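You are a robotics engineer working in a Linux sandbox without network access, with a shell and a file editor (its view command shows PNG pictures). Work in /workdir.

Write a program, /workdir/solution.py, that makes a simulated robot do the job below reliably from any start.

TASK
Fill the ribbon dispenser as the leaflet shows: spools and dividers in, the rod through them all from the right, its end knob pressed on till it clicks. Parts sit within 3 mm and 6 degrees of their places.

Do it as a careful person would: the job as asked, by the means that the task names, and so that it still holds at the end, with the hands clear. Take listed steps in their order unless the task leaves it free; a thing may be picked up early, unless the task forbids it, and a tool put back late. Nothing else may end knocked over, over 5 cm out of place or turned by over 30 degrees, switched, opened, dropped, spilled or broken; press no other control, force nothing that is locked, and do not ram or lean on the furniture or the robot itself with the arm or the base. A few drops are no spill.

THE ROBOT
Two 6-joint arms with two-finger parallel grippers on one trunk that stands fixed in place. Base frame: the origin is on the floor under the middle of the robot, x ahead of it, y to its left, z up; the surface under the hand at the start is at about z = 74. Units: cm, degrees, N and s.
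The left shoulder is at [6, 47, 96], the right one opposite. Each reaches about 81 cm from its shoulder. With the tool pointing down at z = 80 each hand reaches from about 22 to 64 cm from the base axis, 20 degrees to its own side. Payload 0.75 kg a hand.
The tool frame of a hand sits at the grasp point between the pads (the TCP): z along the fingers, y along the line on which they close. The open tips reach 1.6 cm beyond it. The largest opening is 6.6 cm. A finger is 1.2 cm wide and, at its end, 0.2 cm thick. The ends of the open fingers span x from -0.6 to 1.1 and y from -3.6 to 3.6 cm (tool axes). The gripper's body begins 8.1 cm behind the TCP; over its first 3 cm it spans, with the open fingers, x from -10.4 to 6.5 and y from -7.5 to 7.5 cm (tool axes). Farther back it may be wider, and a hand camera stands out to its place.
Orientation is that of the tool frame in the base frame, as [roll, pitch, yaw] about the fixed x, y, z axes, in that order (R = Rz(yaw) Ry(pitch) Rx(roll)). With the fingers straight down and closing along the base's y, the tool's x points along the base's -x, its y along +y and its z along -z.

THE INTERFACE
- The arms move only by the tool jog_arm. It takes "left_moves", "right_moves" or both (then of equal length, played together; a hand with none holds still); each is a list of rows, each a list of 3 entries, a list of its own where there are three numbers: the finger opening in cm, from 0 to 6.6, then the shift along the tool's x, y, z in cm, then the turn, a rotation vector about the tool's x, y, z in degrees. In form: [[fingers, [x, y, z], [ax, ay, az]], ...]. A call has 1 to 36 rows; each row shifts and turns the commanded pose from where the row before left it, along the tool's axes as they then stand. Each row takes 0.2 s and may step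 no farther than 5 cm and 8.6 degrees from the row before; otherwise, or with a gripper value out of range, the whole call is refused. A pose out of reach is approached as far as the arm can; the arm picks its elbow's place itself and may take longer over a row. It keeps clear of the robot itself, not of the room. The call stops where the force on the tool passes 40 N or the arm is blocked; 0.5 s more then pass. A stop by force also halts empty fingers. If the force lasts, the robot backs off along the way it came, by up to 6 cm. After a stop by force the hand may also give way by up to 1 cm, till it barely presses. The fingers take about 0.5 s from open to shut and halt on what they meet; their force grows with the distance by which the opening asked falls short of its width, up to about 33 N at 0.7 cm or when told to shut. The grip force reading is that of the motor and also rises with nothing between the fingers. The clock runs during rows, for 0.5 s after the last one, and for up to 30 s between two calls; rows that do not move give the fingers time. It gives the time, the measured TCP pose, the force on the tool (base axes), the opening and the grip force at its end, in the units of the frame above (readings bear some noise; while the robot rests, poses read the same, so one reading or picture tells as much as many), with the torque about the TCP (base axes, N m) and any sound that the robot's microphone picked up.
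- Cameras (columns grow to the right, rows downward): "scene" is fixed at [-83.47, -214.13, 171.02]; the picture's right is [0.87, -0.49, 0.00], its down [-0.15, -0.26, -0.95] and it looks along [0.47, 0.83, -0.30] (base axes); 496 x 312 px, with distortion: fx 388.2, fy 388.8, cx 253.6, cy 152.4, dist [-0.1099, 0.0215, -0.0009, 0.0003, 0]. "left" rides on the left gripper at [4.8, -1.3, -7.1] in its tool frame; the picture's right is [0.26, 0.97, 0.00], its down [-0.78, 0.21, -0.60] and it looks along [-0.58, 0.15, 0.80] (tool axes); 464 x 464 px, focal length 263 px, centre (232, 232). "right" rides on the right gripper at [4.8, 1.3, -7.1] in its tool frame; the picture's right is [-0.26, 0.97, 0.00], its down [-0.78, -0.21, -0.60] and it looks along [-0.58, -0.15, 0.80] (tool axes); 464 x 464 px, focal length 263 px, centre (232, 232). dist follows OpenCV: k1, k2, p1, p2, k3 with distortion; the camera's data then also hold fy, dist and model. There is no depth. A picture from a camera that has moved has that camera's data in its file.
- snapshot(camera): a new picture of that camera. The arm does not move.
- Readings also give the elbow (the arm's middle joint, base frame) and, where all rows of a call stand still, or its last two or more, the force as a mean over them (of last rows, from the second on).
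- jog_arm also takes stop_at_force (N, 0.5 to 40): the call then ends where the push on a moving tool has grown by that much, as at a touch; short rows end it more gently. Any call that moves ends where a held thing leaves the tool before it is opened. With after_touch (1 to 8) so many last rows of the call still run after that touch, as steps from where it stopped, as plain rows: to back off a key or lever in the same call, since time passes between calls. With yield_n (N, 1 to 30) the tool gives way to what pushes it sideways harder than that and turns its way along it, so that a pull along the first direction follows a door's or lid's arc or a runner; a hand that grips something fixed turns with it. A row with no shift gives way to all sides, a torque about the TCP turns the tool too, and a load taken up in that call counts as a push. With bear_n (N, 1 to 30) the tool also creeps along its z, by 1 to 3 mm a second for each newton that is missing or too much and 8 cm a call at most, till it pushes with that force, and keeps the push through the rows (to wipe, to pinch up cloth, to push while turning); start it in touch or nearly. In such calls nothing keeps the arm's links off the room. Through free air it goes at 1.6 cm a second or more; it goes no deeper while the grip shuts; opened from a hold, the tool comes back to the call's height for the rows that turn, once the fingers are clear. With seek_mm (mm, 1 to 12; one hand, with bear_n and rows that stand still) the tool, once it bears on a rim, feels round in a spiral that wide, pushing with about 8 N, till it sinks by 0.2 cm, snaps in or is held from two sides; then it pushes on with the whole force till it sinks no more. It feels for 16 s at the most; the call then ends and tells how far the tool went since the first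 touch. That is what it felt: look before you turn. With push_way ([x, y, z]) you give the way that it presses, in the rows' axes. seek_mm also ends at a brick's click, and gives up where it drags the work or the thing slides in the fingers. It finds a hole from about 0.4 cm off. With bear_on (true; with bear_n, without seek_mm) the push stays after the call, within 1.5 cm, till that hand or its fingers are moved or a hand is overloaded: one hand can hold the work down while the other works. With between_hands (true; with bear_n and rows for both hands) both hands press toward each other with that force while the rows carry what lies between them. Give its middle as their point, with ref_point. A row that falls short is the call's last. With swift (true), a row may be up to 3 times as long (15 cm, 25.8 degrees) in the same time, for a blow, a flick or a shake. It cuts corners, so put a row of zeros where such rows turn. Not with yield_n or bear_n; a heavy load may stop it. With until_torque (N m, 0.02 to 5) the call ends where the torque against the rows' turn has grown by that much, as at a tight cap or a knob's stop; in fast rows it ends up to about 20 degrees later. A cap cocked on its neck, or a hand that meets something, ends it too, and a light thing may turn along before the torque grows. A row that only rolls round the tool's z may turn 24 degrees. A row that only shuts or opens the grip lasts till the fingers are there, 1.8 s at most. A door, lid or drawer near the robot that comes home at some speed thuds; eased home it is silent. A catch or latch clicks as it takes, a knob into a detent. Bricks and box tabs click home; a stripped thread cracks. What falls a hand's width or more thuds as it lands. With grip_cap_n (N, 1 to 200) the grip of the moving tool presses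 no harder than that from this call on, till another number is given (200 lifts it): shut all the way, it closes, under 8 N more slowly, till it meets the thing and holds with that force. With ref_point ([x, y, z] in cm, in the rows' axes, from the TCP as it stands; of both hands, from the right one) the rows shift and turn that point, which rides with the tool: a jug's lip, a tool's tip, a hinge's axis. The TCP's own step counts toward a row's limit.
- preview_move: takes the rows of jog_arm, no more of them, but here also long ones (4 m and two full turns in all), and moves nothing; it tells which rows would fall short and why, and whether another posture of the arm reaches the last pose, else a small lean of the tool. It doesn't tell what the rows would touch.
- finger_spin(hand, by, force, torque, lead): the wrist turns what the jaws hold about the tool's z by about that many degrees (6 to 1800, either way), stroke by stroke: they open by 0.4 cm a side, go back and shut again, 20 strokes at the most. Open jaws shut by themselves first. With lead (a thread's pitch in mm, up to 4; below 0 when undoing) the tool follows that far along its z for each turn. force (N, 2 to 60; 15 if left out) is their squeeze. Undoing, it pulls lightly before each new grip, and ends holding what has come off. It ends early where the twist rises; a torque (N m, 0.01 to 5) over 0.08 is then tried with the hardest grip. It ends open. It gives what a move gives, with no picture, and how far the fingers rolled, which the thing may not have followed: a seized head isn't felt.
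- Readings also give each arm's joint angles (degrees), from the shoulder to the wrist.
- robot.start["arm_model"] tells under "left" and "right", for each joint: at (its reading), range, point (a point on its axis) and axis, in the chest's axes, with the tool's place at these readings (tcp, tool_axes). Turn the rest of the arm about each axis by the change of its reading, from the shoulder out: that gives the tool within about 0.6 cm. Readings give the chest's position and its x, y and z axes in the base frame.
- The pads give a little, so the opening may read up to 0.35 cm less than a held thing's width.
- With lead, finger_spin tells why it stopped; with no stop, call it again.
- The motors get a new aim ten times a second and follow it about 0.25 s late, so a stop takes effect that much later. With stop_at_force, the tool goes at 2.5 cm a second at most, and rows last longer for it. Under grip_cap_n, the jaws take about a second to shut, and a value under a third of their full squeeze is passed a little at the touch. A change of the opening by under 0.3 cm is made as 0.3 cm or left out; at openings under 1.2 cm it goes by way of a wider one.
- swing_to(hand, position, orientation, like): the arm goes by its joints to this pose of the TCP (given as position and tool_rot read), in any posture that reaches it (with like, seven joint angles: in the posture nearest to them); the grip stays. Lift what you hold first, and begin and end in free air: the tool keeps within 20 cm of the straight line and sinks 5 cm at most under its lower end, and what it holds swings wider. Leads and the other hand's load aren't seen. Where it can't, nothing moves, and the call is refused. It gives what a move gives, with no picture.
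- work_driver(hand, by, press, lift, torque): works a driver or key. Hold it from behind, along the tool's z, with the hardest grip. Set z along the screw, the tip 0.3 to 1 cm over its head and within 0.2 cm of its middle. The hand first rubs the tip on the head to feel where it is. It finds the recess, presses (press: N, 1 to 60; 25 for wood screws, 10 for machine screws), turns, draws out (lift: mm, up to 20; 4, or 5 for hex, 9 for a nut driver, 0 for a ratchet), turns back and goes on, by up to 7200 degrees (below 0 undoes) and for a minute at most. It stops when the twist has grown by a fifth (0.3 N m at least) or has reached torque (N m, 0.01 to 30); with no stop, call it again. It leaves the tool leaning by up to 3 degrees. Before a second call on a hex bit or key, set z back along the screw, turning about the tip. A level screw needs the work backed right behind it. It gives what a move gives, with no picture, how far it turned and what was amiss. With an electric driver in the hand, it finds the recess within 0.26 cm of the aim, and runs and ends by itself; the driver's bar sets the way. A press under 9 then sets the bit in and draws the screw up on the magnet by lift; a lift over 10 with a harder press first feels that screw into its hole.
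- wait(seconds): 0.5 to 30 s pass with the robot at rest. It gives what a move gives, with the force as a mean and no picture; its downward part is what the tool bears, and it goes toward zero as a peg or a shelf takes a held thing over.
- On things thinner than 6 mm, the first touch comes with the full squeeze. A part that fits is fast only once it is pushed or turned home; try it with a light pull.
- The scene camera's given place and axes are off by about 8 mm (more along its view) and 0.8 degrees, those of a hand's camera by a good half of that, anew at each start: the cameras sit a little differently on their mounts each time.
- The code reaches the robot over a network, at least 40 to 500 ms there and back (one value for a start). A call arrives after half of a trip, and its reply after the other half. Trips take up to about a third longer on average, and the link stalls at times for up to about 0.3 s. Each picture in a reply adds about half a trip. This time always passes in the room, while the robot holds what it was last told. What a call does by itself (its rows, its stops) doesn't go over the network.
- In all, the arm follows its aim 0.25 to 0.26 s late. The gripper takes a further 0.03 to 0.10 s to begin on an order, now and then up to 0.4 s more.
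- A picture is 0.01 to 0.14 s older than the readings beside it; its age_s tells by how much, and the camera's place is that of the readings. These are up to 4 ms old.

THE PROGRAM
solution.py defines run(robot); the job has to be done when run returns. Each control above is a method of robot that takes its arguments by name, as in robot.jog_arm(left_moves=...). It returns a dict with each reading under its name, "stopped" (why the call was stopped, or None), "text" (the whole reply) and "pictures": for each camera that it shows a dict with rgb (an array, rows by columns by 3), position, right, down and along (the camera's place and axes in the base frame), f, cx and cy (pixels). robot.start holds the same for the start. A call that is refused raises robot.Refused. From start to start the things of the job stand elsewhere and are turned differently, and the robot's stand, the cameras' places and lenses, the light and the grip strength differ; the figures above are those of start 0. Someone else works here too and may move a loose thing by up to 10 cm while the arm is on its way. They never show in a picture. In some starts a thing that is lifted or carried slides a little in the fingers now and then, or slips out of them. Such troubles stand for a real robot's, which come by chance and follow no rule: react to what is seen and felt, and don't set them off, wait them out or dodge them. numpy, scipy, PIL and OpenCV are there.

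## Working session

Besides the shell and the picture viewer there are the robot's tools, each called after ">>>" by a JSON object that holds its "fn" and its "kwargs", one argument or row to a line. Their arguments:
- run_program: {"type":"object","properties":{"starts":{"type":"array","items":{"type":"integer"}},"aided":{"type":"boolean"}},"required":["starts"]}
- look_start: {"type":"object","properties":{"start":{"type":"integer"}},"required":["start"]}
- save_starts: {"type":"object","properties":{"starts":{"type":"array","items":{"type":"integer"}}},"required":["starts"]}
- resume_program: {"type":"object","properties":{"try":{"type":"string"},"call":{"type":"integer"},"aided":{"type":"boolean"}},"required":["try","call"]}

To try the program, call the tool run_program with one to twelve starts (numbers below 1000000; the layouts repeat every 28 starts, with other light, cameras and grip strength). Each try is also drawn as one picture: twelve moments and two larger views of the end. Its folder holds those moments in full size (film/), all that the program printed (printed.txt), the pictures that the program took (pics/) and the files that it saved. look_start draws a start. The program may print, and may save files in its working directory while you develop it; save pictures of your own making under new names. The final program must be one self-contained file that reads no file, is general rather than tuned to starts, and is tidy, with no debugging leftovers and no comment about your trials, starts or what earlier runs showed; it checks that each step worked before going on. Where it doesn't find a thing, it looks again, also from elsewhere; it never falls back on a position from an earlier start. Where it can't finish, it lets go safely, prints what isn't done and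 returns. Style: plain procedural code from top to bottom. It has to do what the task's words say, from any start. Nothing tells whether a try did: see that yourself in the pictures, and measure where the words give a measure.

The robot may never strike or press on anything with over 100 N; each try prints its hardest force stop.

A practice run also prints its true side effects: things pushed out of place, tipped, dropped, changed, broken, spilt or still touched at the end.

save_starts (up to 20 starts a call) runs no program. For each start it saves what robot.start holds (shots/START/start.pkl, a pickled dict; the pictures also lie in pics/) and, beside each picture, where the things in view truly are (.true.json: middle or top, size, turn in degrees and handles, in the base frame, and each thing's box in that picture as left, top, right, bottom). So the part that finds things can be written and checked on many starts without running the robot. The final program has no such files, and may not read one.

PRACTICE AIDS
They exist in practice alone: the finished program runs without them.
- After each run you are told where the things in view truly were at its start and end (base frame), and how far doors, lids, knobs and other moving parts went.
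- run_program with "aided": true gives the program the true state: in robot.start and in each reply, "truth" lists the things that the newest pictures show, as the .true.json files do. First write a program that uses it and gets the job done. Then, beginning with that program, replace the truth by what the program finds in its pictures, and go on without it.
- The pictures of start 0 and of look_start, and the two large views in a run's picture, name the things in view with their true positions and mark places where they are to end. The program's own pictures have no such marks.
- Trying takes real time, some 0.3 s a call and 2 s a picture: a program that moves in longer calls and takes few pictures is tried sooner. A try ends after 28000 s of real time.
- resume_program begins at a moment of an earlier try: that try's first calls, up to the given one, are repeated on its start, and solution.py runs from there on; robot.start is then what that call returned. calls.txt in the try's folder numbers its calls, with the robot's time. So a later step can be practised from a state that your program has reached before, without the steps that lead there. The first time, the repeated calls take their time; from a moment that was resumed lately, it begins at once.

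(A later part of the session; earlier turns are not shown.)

View /workdir/v/a.png

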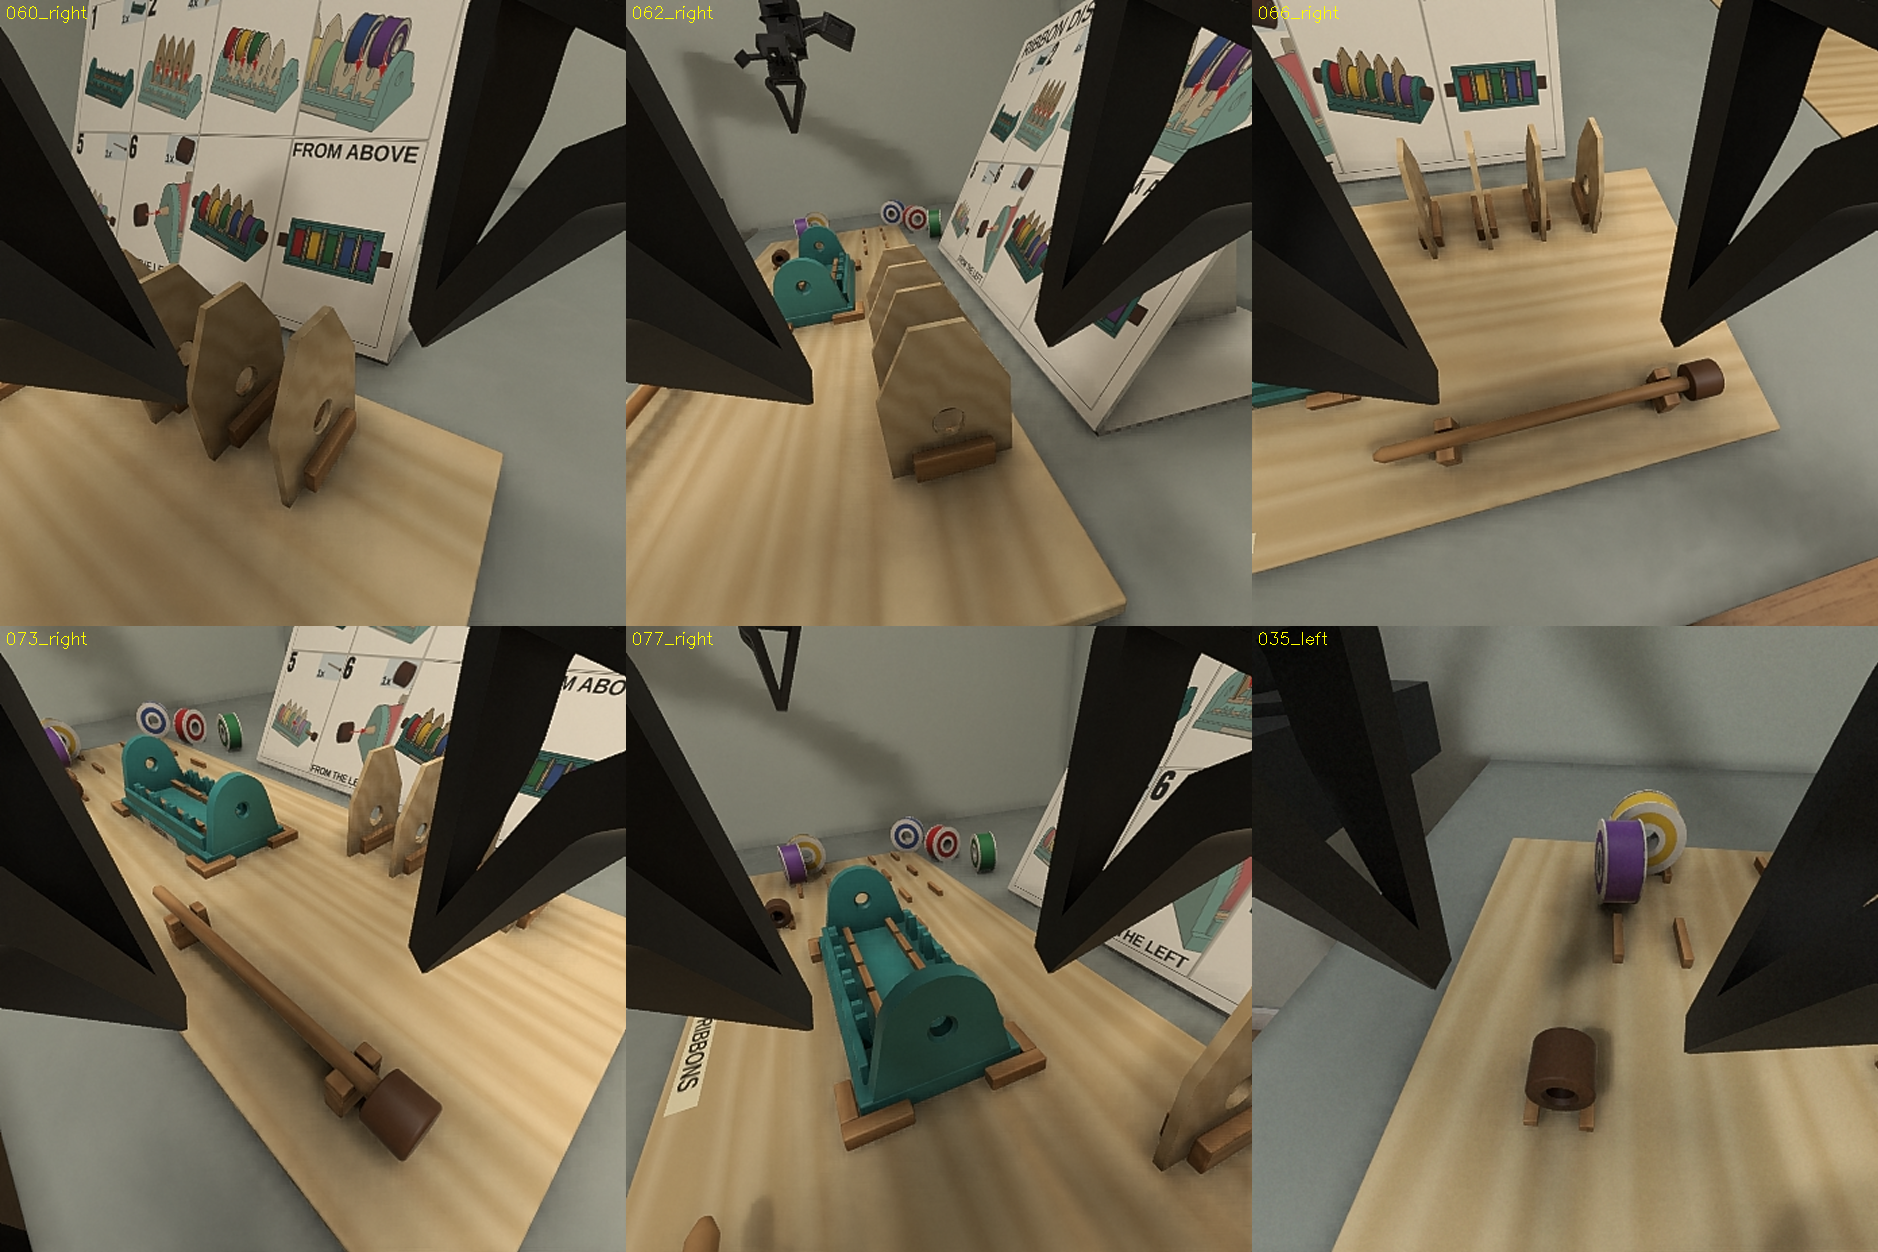

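```bash
cd /workdir && python3 -c "
import cv2,numpy as np,pickle
from scipy.spatial.transform import Rotation as Rot
ims=[]
for s in range(8,28):
    for c in ('left','right'):
        im=cv2.resize(cv2.imread(f'shots/{s}/pics/000_{c}.png')[::-1,::-1],(240,240),interpolation=cv2.INTER_AREA)
        cv2.putText(im,str(s),(5,20),0,0.6,(0,255,255),2); ims.append(im)
cv2.imwrite('v/a.png',np.vstack([np.hstack(ims[i:i+8]) for i in range(0,40,8)]))
for s in range(0,28,3):
    d=pickle.load(open(f'shots/{s}/start.pkl','rb'))
    for h in ('left','right'):
        p=d['pictures'][h]; R=Rot.from_euler('xyz',d[h+'_tool_rot'],degrees=True).as_matrix()
        print(s,h,p['f'],p['cx'],p['cy'],p.get('dist'),(R.T@(p['position']-d[h+'_position'])).round(2),(R.T@p['right']).round(3),(R.T@p['along']).round(3),d[h+'_gripper_width'])
"
```

```text
0 left 263.1 232.0 232.0 None [ 4.81 -1.22 -7.08] [0.256 0.967 0.001] [-0.576  0.152  0.803] 6.61
0 right 263.1 232.0 232.0 None [ 4.88  1.25 -7.08] [-0.256  0.967  0.001] [-0.576 -0.154  0.803] 6.61
3 left 263.1 232.0 232.0 None [ 4.74 -1.29 -7.07] [ 0.256  0.967 -0.   ] [-0.577  0.153  0.802] 6.6
3 right 263.1 232.0 232.0 None [ 4.8   1.32 -7.09] [-0.256  0.967  0.   ] [-0.577 -0.153  0.803] 6.6
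6 left 263.1 232.0 232.0 None [ 4.84 -1.27 -7.07] [ 0.257  0.966 -0.002] [-0.576  0.155  0.802] 6.6
6 right 263.1 232.0 232.0 None [ 4.79  1.2  -7.06] [-0.255  0.967 -0.001] [-0.576 -0.151  0.803] 6.6
9 left 263.1 232.0 232.0 None [ 4.75 -1.25 -7.11] [ 0.255  0.967 -0.   ] [-0.576  0.152  0.803] 6.6
9 right 263.1 232.0 232.0 None [ 4.82  1.31 -7.12] [-0.257  0.966  0.001] [-0.575 -0.154  0.804] 6.6
12 left 263.1 232.0 232.0 None [ 4.83 -1.33 -7.1 ] [0.256 0.967 0.   ] [-0.579  0.153  0.801] 6.6
12 right 263.1 232.0 232.0 None [ 4.74  1.28 -7.08] [-0.257  0.967 -0.001] [-0.578 -0.153  0.802] 6.6
15 left 263.1 232.0 232.0 None [ 4.81 -1.3  -7.08] [0.254 0.967 0.001] [-0.579  0.152  0.801] 6.6
15 right 263.1 232.0 232.0 None [ 4.74  1.2  -7.09] [-0.257  0.967 -0.001] [-0.578 -0.152  0.802] 6.6
18 left 263.1 232.0 232.0 None [ 4.73 -1.27 -7.09] [0.256 0.967 0.   ] [-0.576  0.153  0.803] 6.6
18 right 263.1 232.0 232.0 None [ 4.75  1.33 -7.08] [-0.257  0.967 -0.   ] [-0.576 -0.153  0.803] 6.6
21 left 263.1 232.0 232.0 None [ 4.78 -1.34 -7.1 ] [ 0.256  0.967 -0.   ] [-0.576  0.152  0.803] 6.6
21 right 263.1 232.0 232.0 None [ 4.74  1.28 -7.1 ] [-0.257  0.966  0.   ] [-0.576 -0.153  0.803] 6.6
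24 left 263.1 232.0 232.0 None [ 4.83 -1.25 -7.07] [0.256 0.967 0.001] [-0.576  0.152  0.803] 6.59
24 right 263.1 232.0 232.0 None [ 4.85  1.29 -7.08] [-0.256  0.967  0.001] [-0.577 -0.154  0.802] 6.59
27 left 263.1 232.0 232.0 None [ 4.84 -1.23 -7.06] [0.255 0.967 0.001] [-0.578  0.151  0.802] 6.6
27 right 263.1 232.0 232.0 None [ 4.89  1.27 -7.08] [-0.257  0.966  0.   ] [-0.578 -0.154  0.801] 6.6
```

View /workdir/v/a.png

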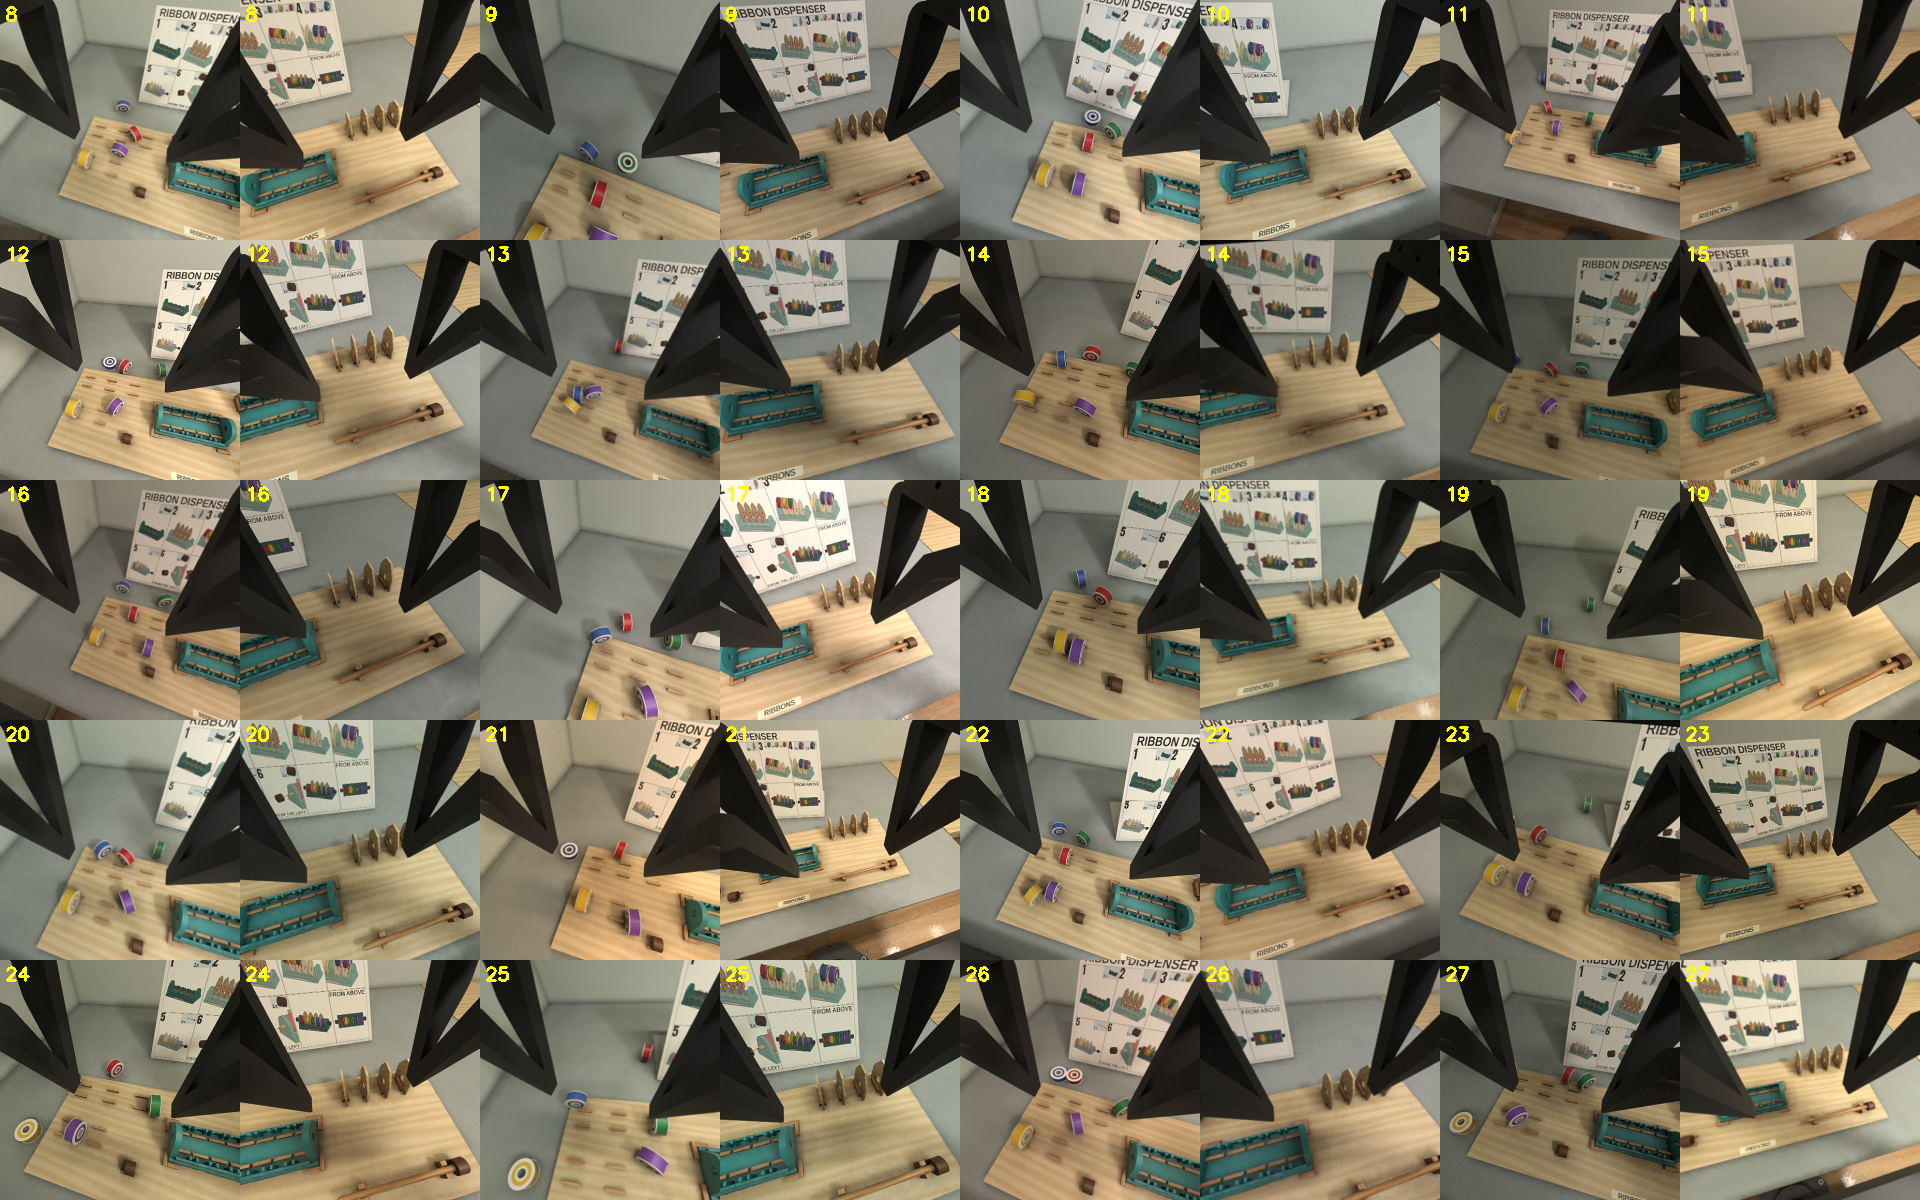

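```bash
cd /workdir && cat > ba0.py <<'EOF'
import numpy as np, json
from scipy.optimize import least_squares
from scipy.spatial.transform import Rotation as Rot
P='runs/005_start0/pics/'
O=np.array([41.7,8.8,74.9])
def cam(n):
    j=json.load(open(P+n+'.json')); return np.array(j['position'])-O, np.array([-np.array(j['right']),-np.array(j['down']),j['along']]).T
par=dict(rx0=1.3,rx1=1.8,rh=1.2,p=3.0,g=.5,ribx=2.9,ribh=2.5,riby=.45,sx=4.9,sy=9.6,sh=.5,bh=.6,hz=3.8,ey=7.5,wx=3.4,wh=1.8,sl=2,top=6.5)
def pts(q):
    d={}
    for k in range(4):
        y=(1.5-k)*q['p']
        for s,n in((-1,'n'),(1,'f')):
            for t,m in((1,'l'),(-1,'r')):
                d[f'{n}{k}{m}i']=[s*q['rx0'],y+t*q['g']/2,q['rh']]; d[f'{n}{k}{m}o']=[s*q['rx1'],y+t*q['g']/2,q['rh']]
                d[f'{n}{k}{m}rib']=[s*q['ribx'],y+t*q['riby'],q['ribh']]
    for s,n in((-1,'n'),(1,'f')):
        for t,m in((1,'l'),(-1,'r')):
            d[f'stop{n}{m}']=[s*q['sx'],t*q['sy'],q['sh']]; d[f'base{n}{m}']=[s*4,t*8.7,q['bh']]
            d[f'stopy{n}{m}']=[s*q['sx'],t*(q['sy']-q['sl']),q['sh']]
    d['holeli']=[0,q['ey'],q['hz']];d['holeri']=[0,-q['ey'],q['hz']]
    d['wallmid']=[-q['wx'],0,q['wh']]
    return d
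obs={'010_left':((0,0),{'n0li':(432,678),'n0lo':(428,695),'n0ri':(447,683),'n0ro':(443,700),'n1li':(543,710),'n1lo':(540,729),'n1ri':(559,714),'n1ro':(556,733),'n2li':(662,745),'n2lo':(660,764),'n2ri':(680,750),'n2ro':(678,769),'n3li':(794,782),'n3lo':(793,803),
 'f0lo':(462,558),'f0li':(459,571),'f0ro':(478,563),'f0ri':(475,576),'f1lo':(567,585),'f1li':(564,598),'n0lrib':(398,730),'n0rrib':(438,742),'n1lrib':(520,770),'n1rrib':(563,782),'n2lrib':(655,813),'n2rrib':(704,829),'n3lrib':(802,860),'n3rrib':(858,878),'stopnl':(262,752),'stopynl':(356,781),'stopfl':(364,458),'holeli':(340,592),'wallmid':(601,812)}),
'012_left':((928,0),{'stopnl':(1007,694),'stopynl':(1094,720),'stopnr':(1654,903),'stopynr':(1528,865),'holeli':(1053,535),'holeri':(1634,680),'n2li':(1362,676),'n2lo':(1359,694),'n3li':(1477,708),'n3lo':(1475,727),'n3rrib':(1501,785),'n3lrib':(1457,771),'n2lrib':(1329,732),'n2rrib':(1372,745),'wallmid':(1291,737),'f2lo':(1391,552),'f3lo':(1500,578),'basenr':(1625,855)}),
'014_left':((0,928),{'stopnl':(137,1624),'stopynl':(230,1654),'basenr':(868,1790),'basenl':(183,1590),'n1li':(437,1567),'n2li':(552,1598),'n3li':(677,1631),'f0lo':(380,1455),'f1lo':(470,1473),'f2lo':(566,1495),'holeri':(838,1568),'wallmid':(486,1642),'stopynr':(762,1826)}),
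'021_left':((928,928),{'stopfl':(1169,1694),'stopnl':(1511,1814),'holeri':(1469,1246),'stopfr':(1362,1258),'stopnr':(1571,1298),'stopyfl':(1213,1594),'stopynl':(1524,1686),'basenl':(1487,1762),'basefl':(1208,1672)})}
keys=list(par);names=list(obs)
def res(x):
    q=dict(zip(keys,x));d=pts(q);r=[]
    for i,n in enumerate(names):
        c,R=cam(n);v=x[len(keys)+6*i:][:6]
        R=Rot.from_rotvec(v[3:]).as_matrix()@R;c=c+v[:3]
        for k,uv in obs[n][1].items():
            X=R.T@(np.array(d[k])-c); r+=list(X[:2]/X[2]*263.1+232-(np.array(uv)-obs[n][0])/2)
        r+=list(v[:3]*0.5)
    return np.r_[r,(x[:len(keys)]-list(par.values()))*.1]
s=least_squares(res,np.r_[list(par.values()),np.zeros(6*len(names))],loss='soft_l1')
print({k:round(v,2) for k,v in zip(keys,s.x)},np.abs(s.fun).mean())
for i,n in enumerate(names):
    v=s.x[len(keys)+6*i:][:6];print(n,v[:3].round(2),np.degrees(v[3:]).round(2))
EOF
python3 ba0.py; P=runs/005_start0/pics; python3 - <<'EOF'
import cv2,numpy as np
P='/workdir/runs/005_start0/pics/'
def crop(n,x0,y0,w,h,s): 
    return cv2.resize(cv2.imread(P+n+'.png')[::-1,::-1][y0:y0+h,x0:x0+w],None,fx=s,fy=s,interpolation=cv2.INTER_CUBIC)
a=crop('017_left',100,230,300,150,5);b=crop('077_right',120,230,200,170,4);c=crop('024_left',120,200,175,170,4)
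cv2.imwrite('/workdir/v/a.png',np.clip(np.vstack([a,np.hstack([b,c])])*1.4,0,255).astype(np.uint8))
EOF
```

```text
{'rx0': np.float64(1.57), 'rx1': np.float64(2.02), 'rh': np.float64(1.4), 'p': np.float64(3.25), 'g': np.float64(0.47), 'ribx': np.float64(2.96), 'ribh': np.float64(2.73), 'riby': np.float64(0.55), 'sx': np.float64(4.95), 'sy': np.float64(9.69), 'sh': np.float64(0.36), 'bh': np.float64(1.04), 'hz': np.float64(3.54), 'ey': np.float64(7.89), 'wx': np.float64(3.44), 'wh': np.float64(1.96), 'sl': np.float64(3.03), 'top': np.float64(6.5)} 0.4178476626365454
010_left [ 0.67  0.13 -0.  ] [1.73 2.13 0.27]
012_left [ 0.75  0.27 -0.04] [ 1.54  2.29 -0.03]
014_left [1.13 0.52 0.02] [1.27 3.05 1.29]
021_left [ 0.37 -0.14  0.  ] [1.78 2.19 0.23]
```

View /workdir/v/a.png

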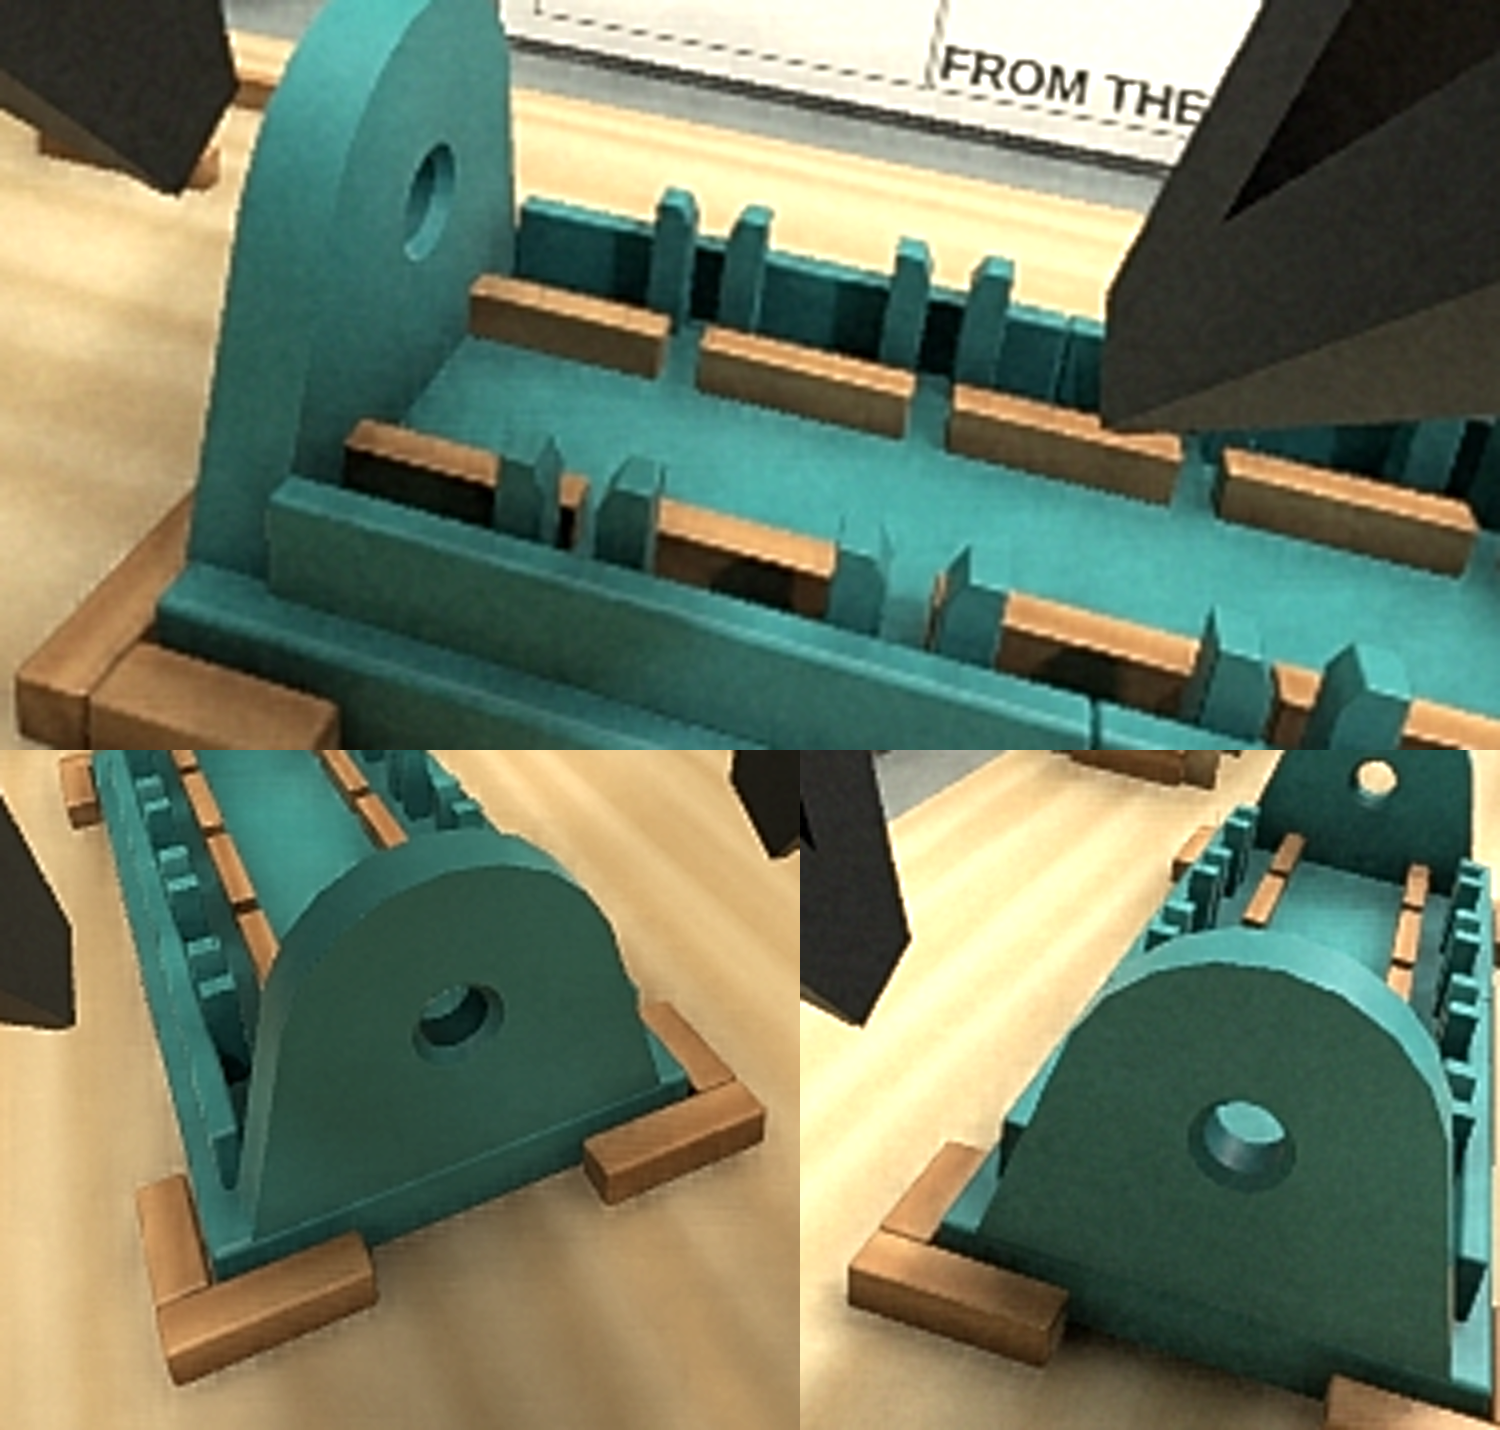

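```bash
cd /workdir && mkdir -p dev && cat > dev/g0.py <<'EOF'
"""measuring tool: parametric model + edge fit"""
import numpy as np, cv2, json, pickle
from types import SimpleNamespace as NS
from scipy.spatial import ConvexHull
from scipy.spatial.transform import Rotation as Rot
def box(x0,x1,y0,y1,z0,z1): return np.array([[x,y,z] for x in (x0,x1) for y in (y0,y1) for z in (z0,z1)],float)
def plate(o,y0,y1): return np.array([[x,y,z] for y in (y0,y1) for x,z in o],float)
def ring(r,n=24,z=0,x=0): 
    a=np.arange(n)*2*np.pi/n; return np.c_[x+r*np.cos(a),z+r*np.sin(a)]
def topo(v):
    eq=ConvexHull(v).equations; pl=[]
    for e in eq:
        if not any(np.abs(e-p).max()<1e-4 for p in pl): pl.append(e)
    pl=np.array(pl); on=np.abs(v@pl[:,:3].T+pl[:,3])<1e-4
    sh=on.astype(int)@on.T.astype(int)
    E=[(i,j,*np.flatnonzero(on[i]&on[j])[:2]) for i,j in zip(*np.nonzero(np.triu(sh>=2,1)))]
    return pl,np.array(E)
def build(parts,step=0.25):
    S=[];off=0;I=[];J=[];T=[];N1=[];N2=[];SID=[]
    for k,(v,m) in enumerate(parts):
        if m=='mark':
            for i in range(len(v)):
                I.append(off+i);J.append(off+(i+1)%len(v));T.append(.5);SID.append(k)
                n=np.cross(v[1]-v[0],v[2]-v[1]);n/=np.linalg.norm(n);N1.append(n);N2.append(n)
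            S.append(None);off+=len(v);continue
        pl,E=topo(v);c=(v.max(0)+v.min(0))/2
        S.append(NS(pl=pl,m=m,c=c,r=np.linalg.norm(v-c,axis=1).max()))
        for i,j,a,b in E:
            L=np.linalg.norm(v[i]-v[j]);n=max(1,int(L/(step if L<20 else 3*step)))
            for t in (np.arange(n)+.5)/n:
                I.append(off+i);J.append(off+j);T.append(t);N1.append(pl[a,:3]);N2.append(pl[b,:3]);SID.append(k)
        off+=len(v)
    return NS(S=S,I=np.array(I),J=np.array(J),T=np.array(T)[:,None],N1=np.array(N1),N2=np.array(N2),sid=np.array(SID),V=np.vstack([p[0] for p in parts]))
def cast(M,c,D):
    D=D/np.linalg.norm(D,axis=1)[:,None];depth=np.full(len(D),1e9);sid=np.full(len(D),-1);face=np.zeros(len(D),int)
    for k,s in enumerate(M.S):
        if s is None: continue
        w=s.c-c;a=D@w;i=np.flatnonzero(w@w-a*a<s.r**2)
        if not len(i): continue
        den=D[i]@s.pl[:,:3].T;den[np.abs(den)<1e-9]=1e-9
        t=-(s.pl[:,:3]@c+s.pl[:,3])/den
        ti=np.where(den<0,t,-1e9);f=ti.argmax(1);ti=ti.max(1);to=np.where(den>0,t,1e9).min(1)
        h=(ti<to)&(ti>0)&(ti<depth[i]);depth[i[h]]=ti[h];sid[i[h]]=k;face[i[h]]=f[h]
    return depth,sid,face
def load(path,O=np.zeros(3)):
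    j=json.load(open(path+'.json'));im=cv2.imread(path+'.png')[::-1,::-1].copy()
    return NS(im=im,c=np.array(j['position'])-O,R=Rot.from_matrix(np.array([-np.array(j['right']),-np.array(j['down']),j['along']]).T).as_matrix(),name=path,F=im.astype(np.float32))
F0=263.1;C0=231.5
def proj(c,R,X):
    Y=(X-c)@R;return Y[:,:2]/Y[:,2:]*F0+C0,Y[:,2]
def rays(R,uv): return np.c_[(uv-C0)/F0,np.ones(len(uv))]@R.T
def visible(M,v,usemask=True):
    A=M.V[M.I];B=M.V[M.J];X=A+(B-A)*M.T
    f1=((v.c-X)*M.N1).sum(1)>0;f2=((v.c-X)*M.N2).sum(1)>0;smooth=(M.N1*M.N2).sum(1)>.85
    mark=np.array([s is None for s in M.S])[M.sid]
    uv,z=proj(v.c,v.R,X)
    k=np.flatnonzero(np.where(mark,f1,np.where(smooth,f1^f2,f1|f2))&(z>1)&(uv>4).all(1)&(uv<459).all(1))
    X=X[k];uv=uv[k];d=(B-A)[k];d/=np.linalg.norm(d,axis=1)[:,None]
    t=proj(v.c,v.R,X+.01*d)[0]-uv;t/=np.linalg.norm(t,axis=1)[:,None]+1e-12;n=np.c_[-t[:,1],t[:,0]]
    r=np.linalg.norm(X-v.c,axis=1)
    d0=cast(M,v.c,X-v.c)[0]
    da,sa,fa=cast(M,v.c,rays(v.R,uv-1.2*n));db,sb,fb=cast(M,v.c,rays(v.R,uv+1.2*n))
    ok=(d0>r-.05)&(((sa==M.sid[k])|(sb==M.sid[k]))&((sa!=sb)|(fa!=fb))|mark[k])
    mats=np.array([s.m if s else '' for s in M.S]+['none'])
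    if usemask:
        dark=cv2.dilate(cv2.morphologyEx(((v.im.max(2)<62)&(np.ptp(v.im,axis=2)<16)).astype(np.uint8),cv2.MORPH_OPEN,np.ones((7,7))),np.ones((9,9)))
        ok&=dark[uv[:,1].round().astype(int),uv[:,0].round().astype(int)]==0
    return NS(k=k[ok],uv=uv[ok],n=n[ok],ma=mats[sa[ok]],mb=mats[sb[ok]])
COL=dict(teal=(100,105,40),brown=(55,85,125),board=(95,135,165),div=(65,100,125),dark=(25,35,60),none=(105,110,108),black=(25,25,25),rod=(50,80,120))
def match(v,e,L):
    s=np.arange(-L-1,L+1.01,.5);P=(e.uv[:,None]+s[None,:,None]*e.n[:,None]).astype(np.float32)
    prof=cv2.remap(v.F,P[...,0],P[...,1],cv2.INTER_CUBIC,borderMode=cv2.BORDER_REPLICATE)
    g=prof[:,2:]-prof[:,:-2];s=s[1:-1]
    mag=np.linalg.norm(g,axis=2)
    ch=lambda c:(c[...,2]-c[...,1])/(c.sum(-1)+30)
    dc=ch(np.array([COL[m] for m in e.mb],float))-ch(np.array([COL[m] for m in e.ma],float))
    pc=ch(prof);pad=np.pad(pc,((0,0),(2,2)),'edge');gc=(pad[:,6:]-pad[:,:-6])
    tealedge=(e.ma=='teal')^(e.mb=='teal')
    sc=mag*np.where(tealedge[:,None],np.clip(gc*np.sign(dc)[:,None]/.08,0.02,1),1)
    peak=np.zeros_like(sc,bool);peak[:,1:-1]=(mag[:,1:-1]>=mag[:,2:])&(mag[:,1:-1]>mag[:,:-2])
    sc=np.minimum(sc,40+.1*sc)*peak*np.exp(-.5*(s/(L*.7))**2)
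    j=sc.argmax(1).clip(1,len(s)-2);i=np.arange(len(j));a,b,c=mag[i,j-1],mag[i,j],mag[i,j+1]
    off=s[j]+.5*np.clip(.5*(a-c)/np.minimum(a-2*b+c,-1e-6),-1,1)
    w=np.clip(sc[i,j]/25,0,1)*(sc[i,j]>4)*np.where(e.ma==e.mb,.4,1)
    return off,w
def camjac(v,X,n):
    Y=(X-v.c)@v.R;z=Y[:,2]
    g=np.c_[n/z[:,None],-(n*Y[:,:2]).sum(1)/z**2]*F0@v.R.T
    return g,np.c_[-g,-np.cross(X-v.c,g)]
def move(v,d): v.c=v.c+d[:3];v.R=Rot.from_rotvec(d[3:]).as_matrix()@v.R
def fitcam(M,v,Ls=(8,6,4,3,2,2)):
    for L in Ls:
        e=visible(M,v);off,w=match(v,e,L);X=M.V[M.I[e.k]]*(1-M.T[e.k])+M.V[M.J[e.k]]*M.T[e.k]
        g,J=camjac(v,X,e.n);d=np.zeros(6)
        for it in range(8):
            r=off-J@d;W=w/(1+(r/(L/4))**2)**(1 if it else 0)
            d=np.linalg.solve(J.T@(J*W[:,None])+np.diag([1,1,1,100,100,100.]),J.T@(W*off))
        move(v,d)
    return (w*(np.abs(r)<.8)).sum()/len(w)
def overlay(M,v,s=3,usemask=True,gain=1.3):
    im=np.clip(cv2.resize(v.im,None,fx=s,fy=s,interpolation=cv2.INTER_CUBIC)*gain,0,255).astype(np.uint8);e=visible(M,v,usemask)
    for u in (e.uv+.5)*s-.5: cv2.circle(im,(int(round(u[0])),int(round(u[1]))),1,(255,0,255),-1)
    return im
def fitall(fn,par,views,free,Ls=(3,2,2,1.5),usemask=True,camprior=1):
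    for L in Ls:
        M=build(fn(par));dV=[(np.vstack([p[0] for p in fn({**par,k:par[k]+1e-3})])-M.V)/1e-3 for k in free]
        Js=[];R=[];Ws=[];n=len(free)
        for i,v in enumerate(views):
            e=visible(M,v,usemask);off,w=match(v,e,L);lin=lambda V:V[M.I[e.k]]*(1-M.T[e.k])+V[M.J[e.k]]*M.T[e.k]
            g,Jc=camjac(v,lin(M.V),e.n);J=np.zeros((len(w),n+6*len(views)))
            for a in range(n):J[:,a]=(g*lin(dV[a])).sum(1)
            J[:,n+6*i:n+6*i+6]=Jc;Js.append(J);R.append(off);Ws.append(w)
        J=np.vstack(Js);off=np.concatenate(R);w=np.concatenate(Ws);d=np.zeros(J.shape[1])
        for it in range(6):
            r=off-J@d;W=w/(1+(r/(L/4))**2)**(1 if it else 0);H=J.T@(J*W[:,None])+np.diag([30]*n+list(np.array([1,1,1,100,100,100])*camprior)*len(views))
            d=np.linalg.solve(H,J.T@(W*off))
        for a,k in enumerate(free):par[k]+=d[a]
        for i,v in enumerate(views):move(v,d[n+6*i:n+6*i+6])
    sd=np.sqrt(np.diag(np.linalg.inv(H)))
    print('inl',(w*(np.abs(r)<.8)).sum()/w.sum(),' '.join(f'{k}={par[k]:.3f}'+('?' if sd[a]>.03 else '') for a,k in enumerate(free)))
EOF
cat > dev/m1.py <<'EOF'
from g0 import *
par=dict(rx0=1.57,rx1=2.02,rh=1.4,p=3.25,g=.5,ribx0=2.65,ribx1=3.25,ribh=2.73,rg=.25,rt=.7,rc=.4,rz=2.3,sx=4.95,sy=9.69,sxi=4.1,syi=8.8,sh=.5,bh=.8,hz=3.6,ey=7.9,eo=8.7,ex=3.5,wx0=3.25,wx1=3.6,wh=1.96,wy=7.9,sly=6.7,slx=2.1,er=2.9,hr=.7,
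 bx=0.,by=0.,
 dx=8.8,dy=-15.,dp=4.5,dsh=4.9,dtop=1.,dhz=2.8,dhr=.7,bl=2.,bg=.25,bw=.85,bz=1.3,
 kx=-7.,ky=15.5,kz=1.4,kr=1.2,kl=1.,ksx0=.75,ksx1=1.2,ksy=1.4,ksh=.5,
 rdx=-9.1,rdz=2.,rr=.4,rtip=-11.2,rcone=-12.,rtr=.15,rhead=-30.,rend=-32.,rhr=1.2,v1=-14.5,v2=-28.5,vw=.5,vx=1.1,vh=1.6,
 cx0=1.55,cx1=2.,cl=1.4,ch=.6,c1x=7.5,c2x=-3.,cy0=16.,cy1=24.,cy2=32.)
def holder(q):
    P=[(box(-4,4,-8.7,8.7,0,q['bh']),'teal')]
    a=np.radians(np.arange(15,166,15))
    o=np.r_[[[q['ex'],q['bh']]],np.c_[q['er']*np.cos(a),6.5-q['er']+q['er']*np.sin(a)],[[-q['ex'],q['bh']]]]
    for t in (1,-1):
        P.append((plate(o,t*q['ey'],t*q['eo']),'teal'))
        P.append((plate(ring(q['hr'],16,q['hz'])[::-t],t*q['eo'],0)[:16],'mark'))
        P.append((box(t*q['wx0'],t*q['wx1'],-q['wy'],q['wy'],q['bh'],q['wh']),'teal'))
        for k in range(5):
            y=(2-k)*q['p'];P.append((box(t*q['rx0'],t*q['rx1'],max(y-q['p']/2+q['g']/2,-q['ey']),min(y+q['p']/2-q['g']/2,q['ey']),q['bh'],q['rh']),'brown'))
        for s in (1,-1):
            for k in range(4):
                y=(1.5-k)*q['p']
                P.append((np.array([[t*x,y+s*yy,z] for x in (q['ribx0'],q['ribx1']) for yy,z in ((q['rg'],q['bh']),(q['rg'],q['rz']),(q['rc'],q['ribh']),(q['rt'],q['ribh']),(q['rt'],q['bh']))]),'teal'))
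            P.append((box(t*q['slx'],t*q['sx'],s*q['syi'],s*q['sy'],0,q['sh']),'brown'))
            P.append((box(t*q['sxi'],t*q['sx'],s*q['sly'],s*q['syi'],0,q['sh']),'brown'))
    P.append((box(-13+q['bx'],13+q['bx'],-36+q['by'],36+q['by'],-.9,0),'board'))
    return P
def full(q):
    P=holder(q)
    for k in range(4):
        y=q['dy']-k*q['dp'];x=q['dx']
        P.append((plate([(x-3.1,0),(x+3.1,0),(x+3.1,q['dsh']),(x+q['dtop'],7.8),(x-q['dtop'],7.8),(x-3.1,q['dsh'])],y-.2,y+.2),'div'))
        for s in (1,-1):
            P.append((box(x-q['bl'],x+q['bl'],y+s*q['bg'],y+s*q['bw'],0,q['bz']),'brown'))
            P.append((plate(ring(q['dhr'],16,q['dhz'],x)[::-s],y+s*.2,0)[:16],'mark'))
    P.append((plate(ring(q['kr'],24,q['kz'],q['kx']),q['ky']-q['kl'],q['ky']+q['kl']),'dark'))
    for s in (1,-1):
        P.append((box(q['kx']+s*q['ksx0'],q['kx']+s*q['ksx1'],q['ky']-q['ksy'],q['ky']+q['ksy'],0,q['ksh']),'brown'))
        for x,y in ((q['c1x'],q['cy0']),(q['c1x'],q['cy1']),(q['c1x'],q['cy2']),(q['c2x'],q['cy1']),(q['c2x'],q['cy2'])):
            P.append((box(x+s*q['cx0'],x+s*q['cx1'],y-q['cl'],y+q['cl'],0,q['ch']),'brown'))
    R=lambda r:ring(r,24,q['rdz'],q['rdx'])
    P.append((np.r_[plate(R(q['rr']),q['rhead'],q['rcone']),plate(R(q['rtr']),q['rtip'],0)[:24]],'rod'))
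    P.append((plate(R(q['rhr']),q['rend'],q['rhead']),'dark'))
    for y in (q['v1'],q['v2']): P.append((box(q['rdx']-q['vx'],q['rdx']+q['vx'],y-q['vw'],y+q['vw'],0,q['vh']),'brown'))
    return P
if __name__=='__main__':
    O=np.array([41.7,8.8,74.9]);P='/workdir/runs/005_start0/pics/'
    M=build(holder(par));views=[]
    for n in ('008','010','012','014','017','019','021','024','026'):
        v=load(P+n+'_left',O);c0,R0=v.c,v.R;best=(0,)
        for dp in ([.7,.2,0],[1.1,.5,0],[.3,-.1,0]):
            v.c,v.R=c0,R0;move(v,np.r_[dp,np.radians([1.6,2.3,.3])]);s=fitcam(M,v,(12,8,6,4,3,2))
            if s>best[0]:best=(s,v.c,v.R)
        s,v.c,v.R=best;print(n,round(s,2),(v.c-c0).round(2),Rot.from_matrix(v.R@R0.T).as_rotvec(degrees=True).round(2));views.append(v)
    free='rx0 rx1 rh p g ribx0 ribx1 ribh rg rt rc rz sx sy sxi syi sh bh hz ey eo ex wx0 wx1 wh wy sly slx er hr bx'.split()
    fitall(holder,par,views,free,(4,3,3,2,2,1.5))
    pickle.dump((par,views),open('m1.pkl','wb'))
    M=build(full(par))
    cv2.imwrite('/workdir/v/a.png',np.vstack([overlay(M,views[3],4)[760:1856],overlay(M,views[6],4)[:900]]))
EOF
cd dev && time python3 m1.py
```

```text
008 0.51 [0.37 0.34 0.02] [1.31 1.26 0.32]
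010 0.49 [ 0.44  0.33 -0.03] [1.06 1.23 0.42]
012 0.45 [ 0.42  0.34 -0.08] [1.27 1.03 0.12]
014 0.35 [ 0.47  0.32 -0.47] [1.78 0.04 1.72]
017 0.23 [ 0.71  0.18 -0.61] [ 3.14 -2.15  2.78]
019 0.47 [ 0.08  0.19 -0.31] [1.06 0.51 0.78]
021 0.47 [ 0.26  0.24 -0.22] [0.5  2.04 0.86]
024 0.29 [0.47 0.41 1.1 ] [ 2.71  2.63 -0.46]
026 0.49 [ 0.13  0.59 -0.29] [0.52 1.83 1.23]
inl 0.9222538777803174 rx0=1.522 rx1=2.001 rh=1.881 p=3.224 g=0.530 ribx0=2.645 ribx1=3.181 ribh=3.178 rg=0.256 rt=0.751 rc=0.395 rz=2.897? sx=4.907 sy=9.635 sxi=4.138 syi=8.787 sh=0.737 bh=1.183 hz=3.726? ey=7.754 eo=8.767 ex=3.418 wx0=3.211 wx1=3.611 wh=2.362 wy=7.726 sly=6.656 slx=1.903 er=2.605 hr=0.663? bx=-0.010
real	0m10.544s
user	0m10.516s
sys	0m0.559s
```

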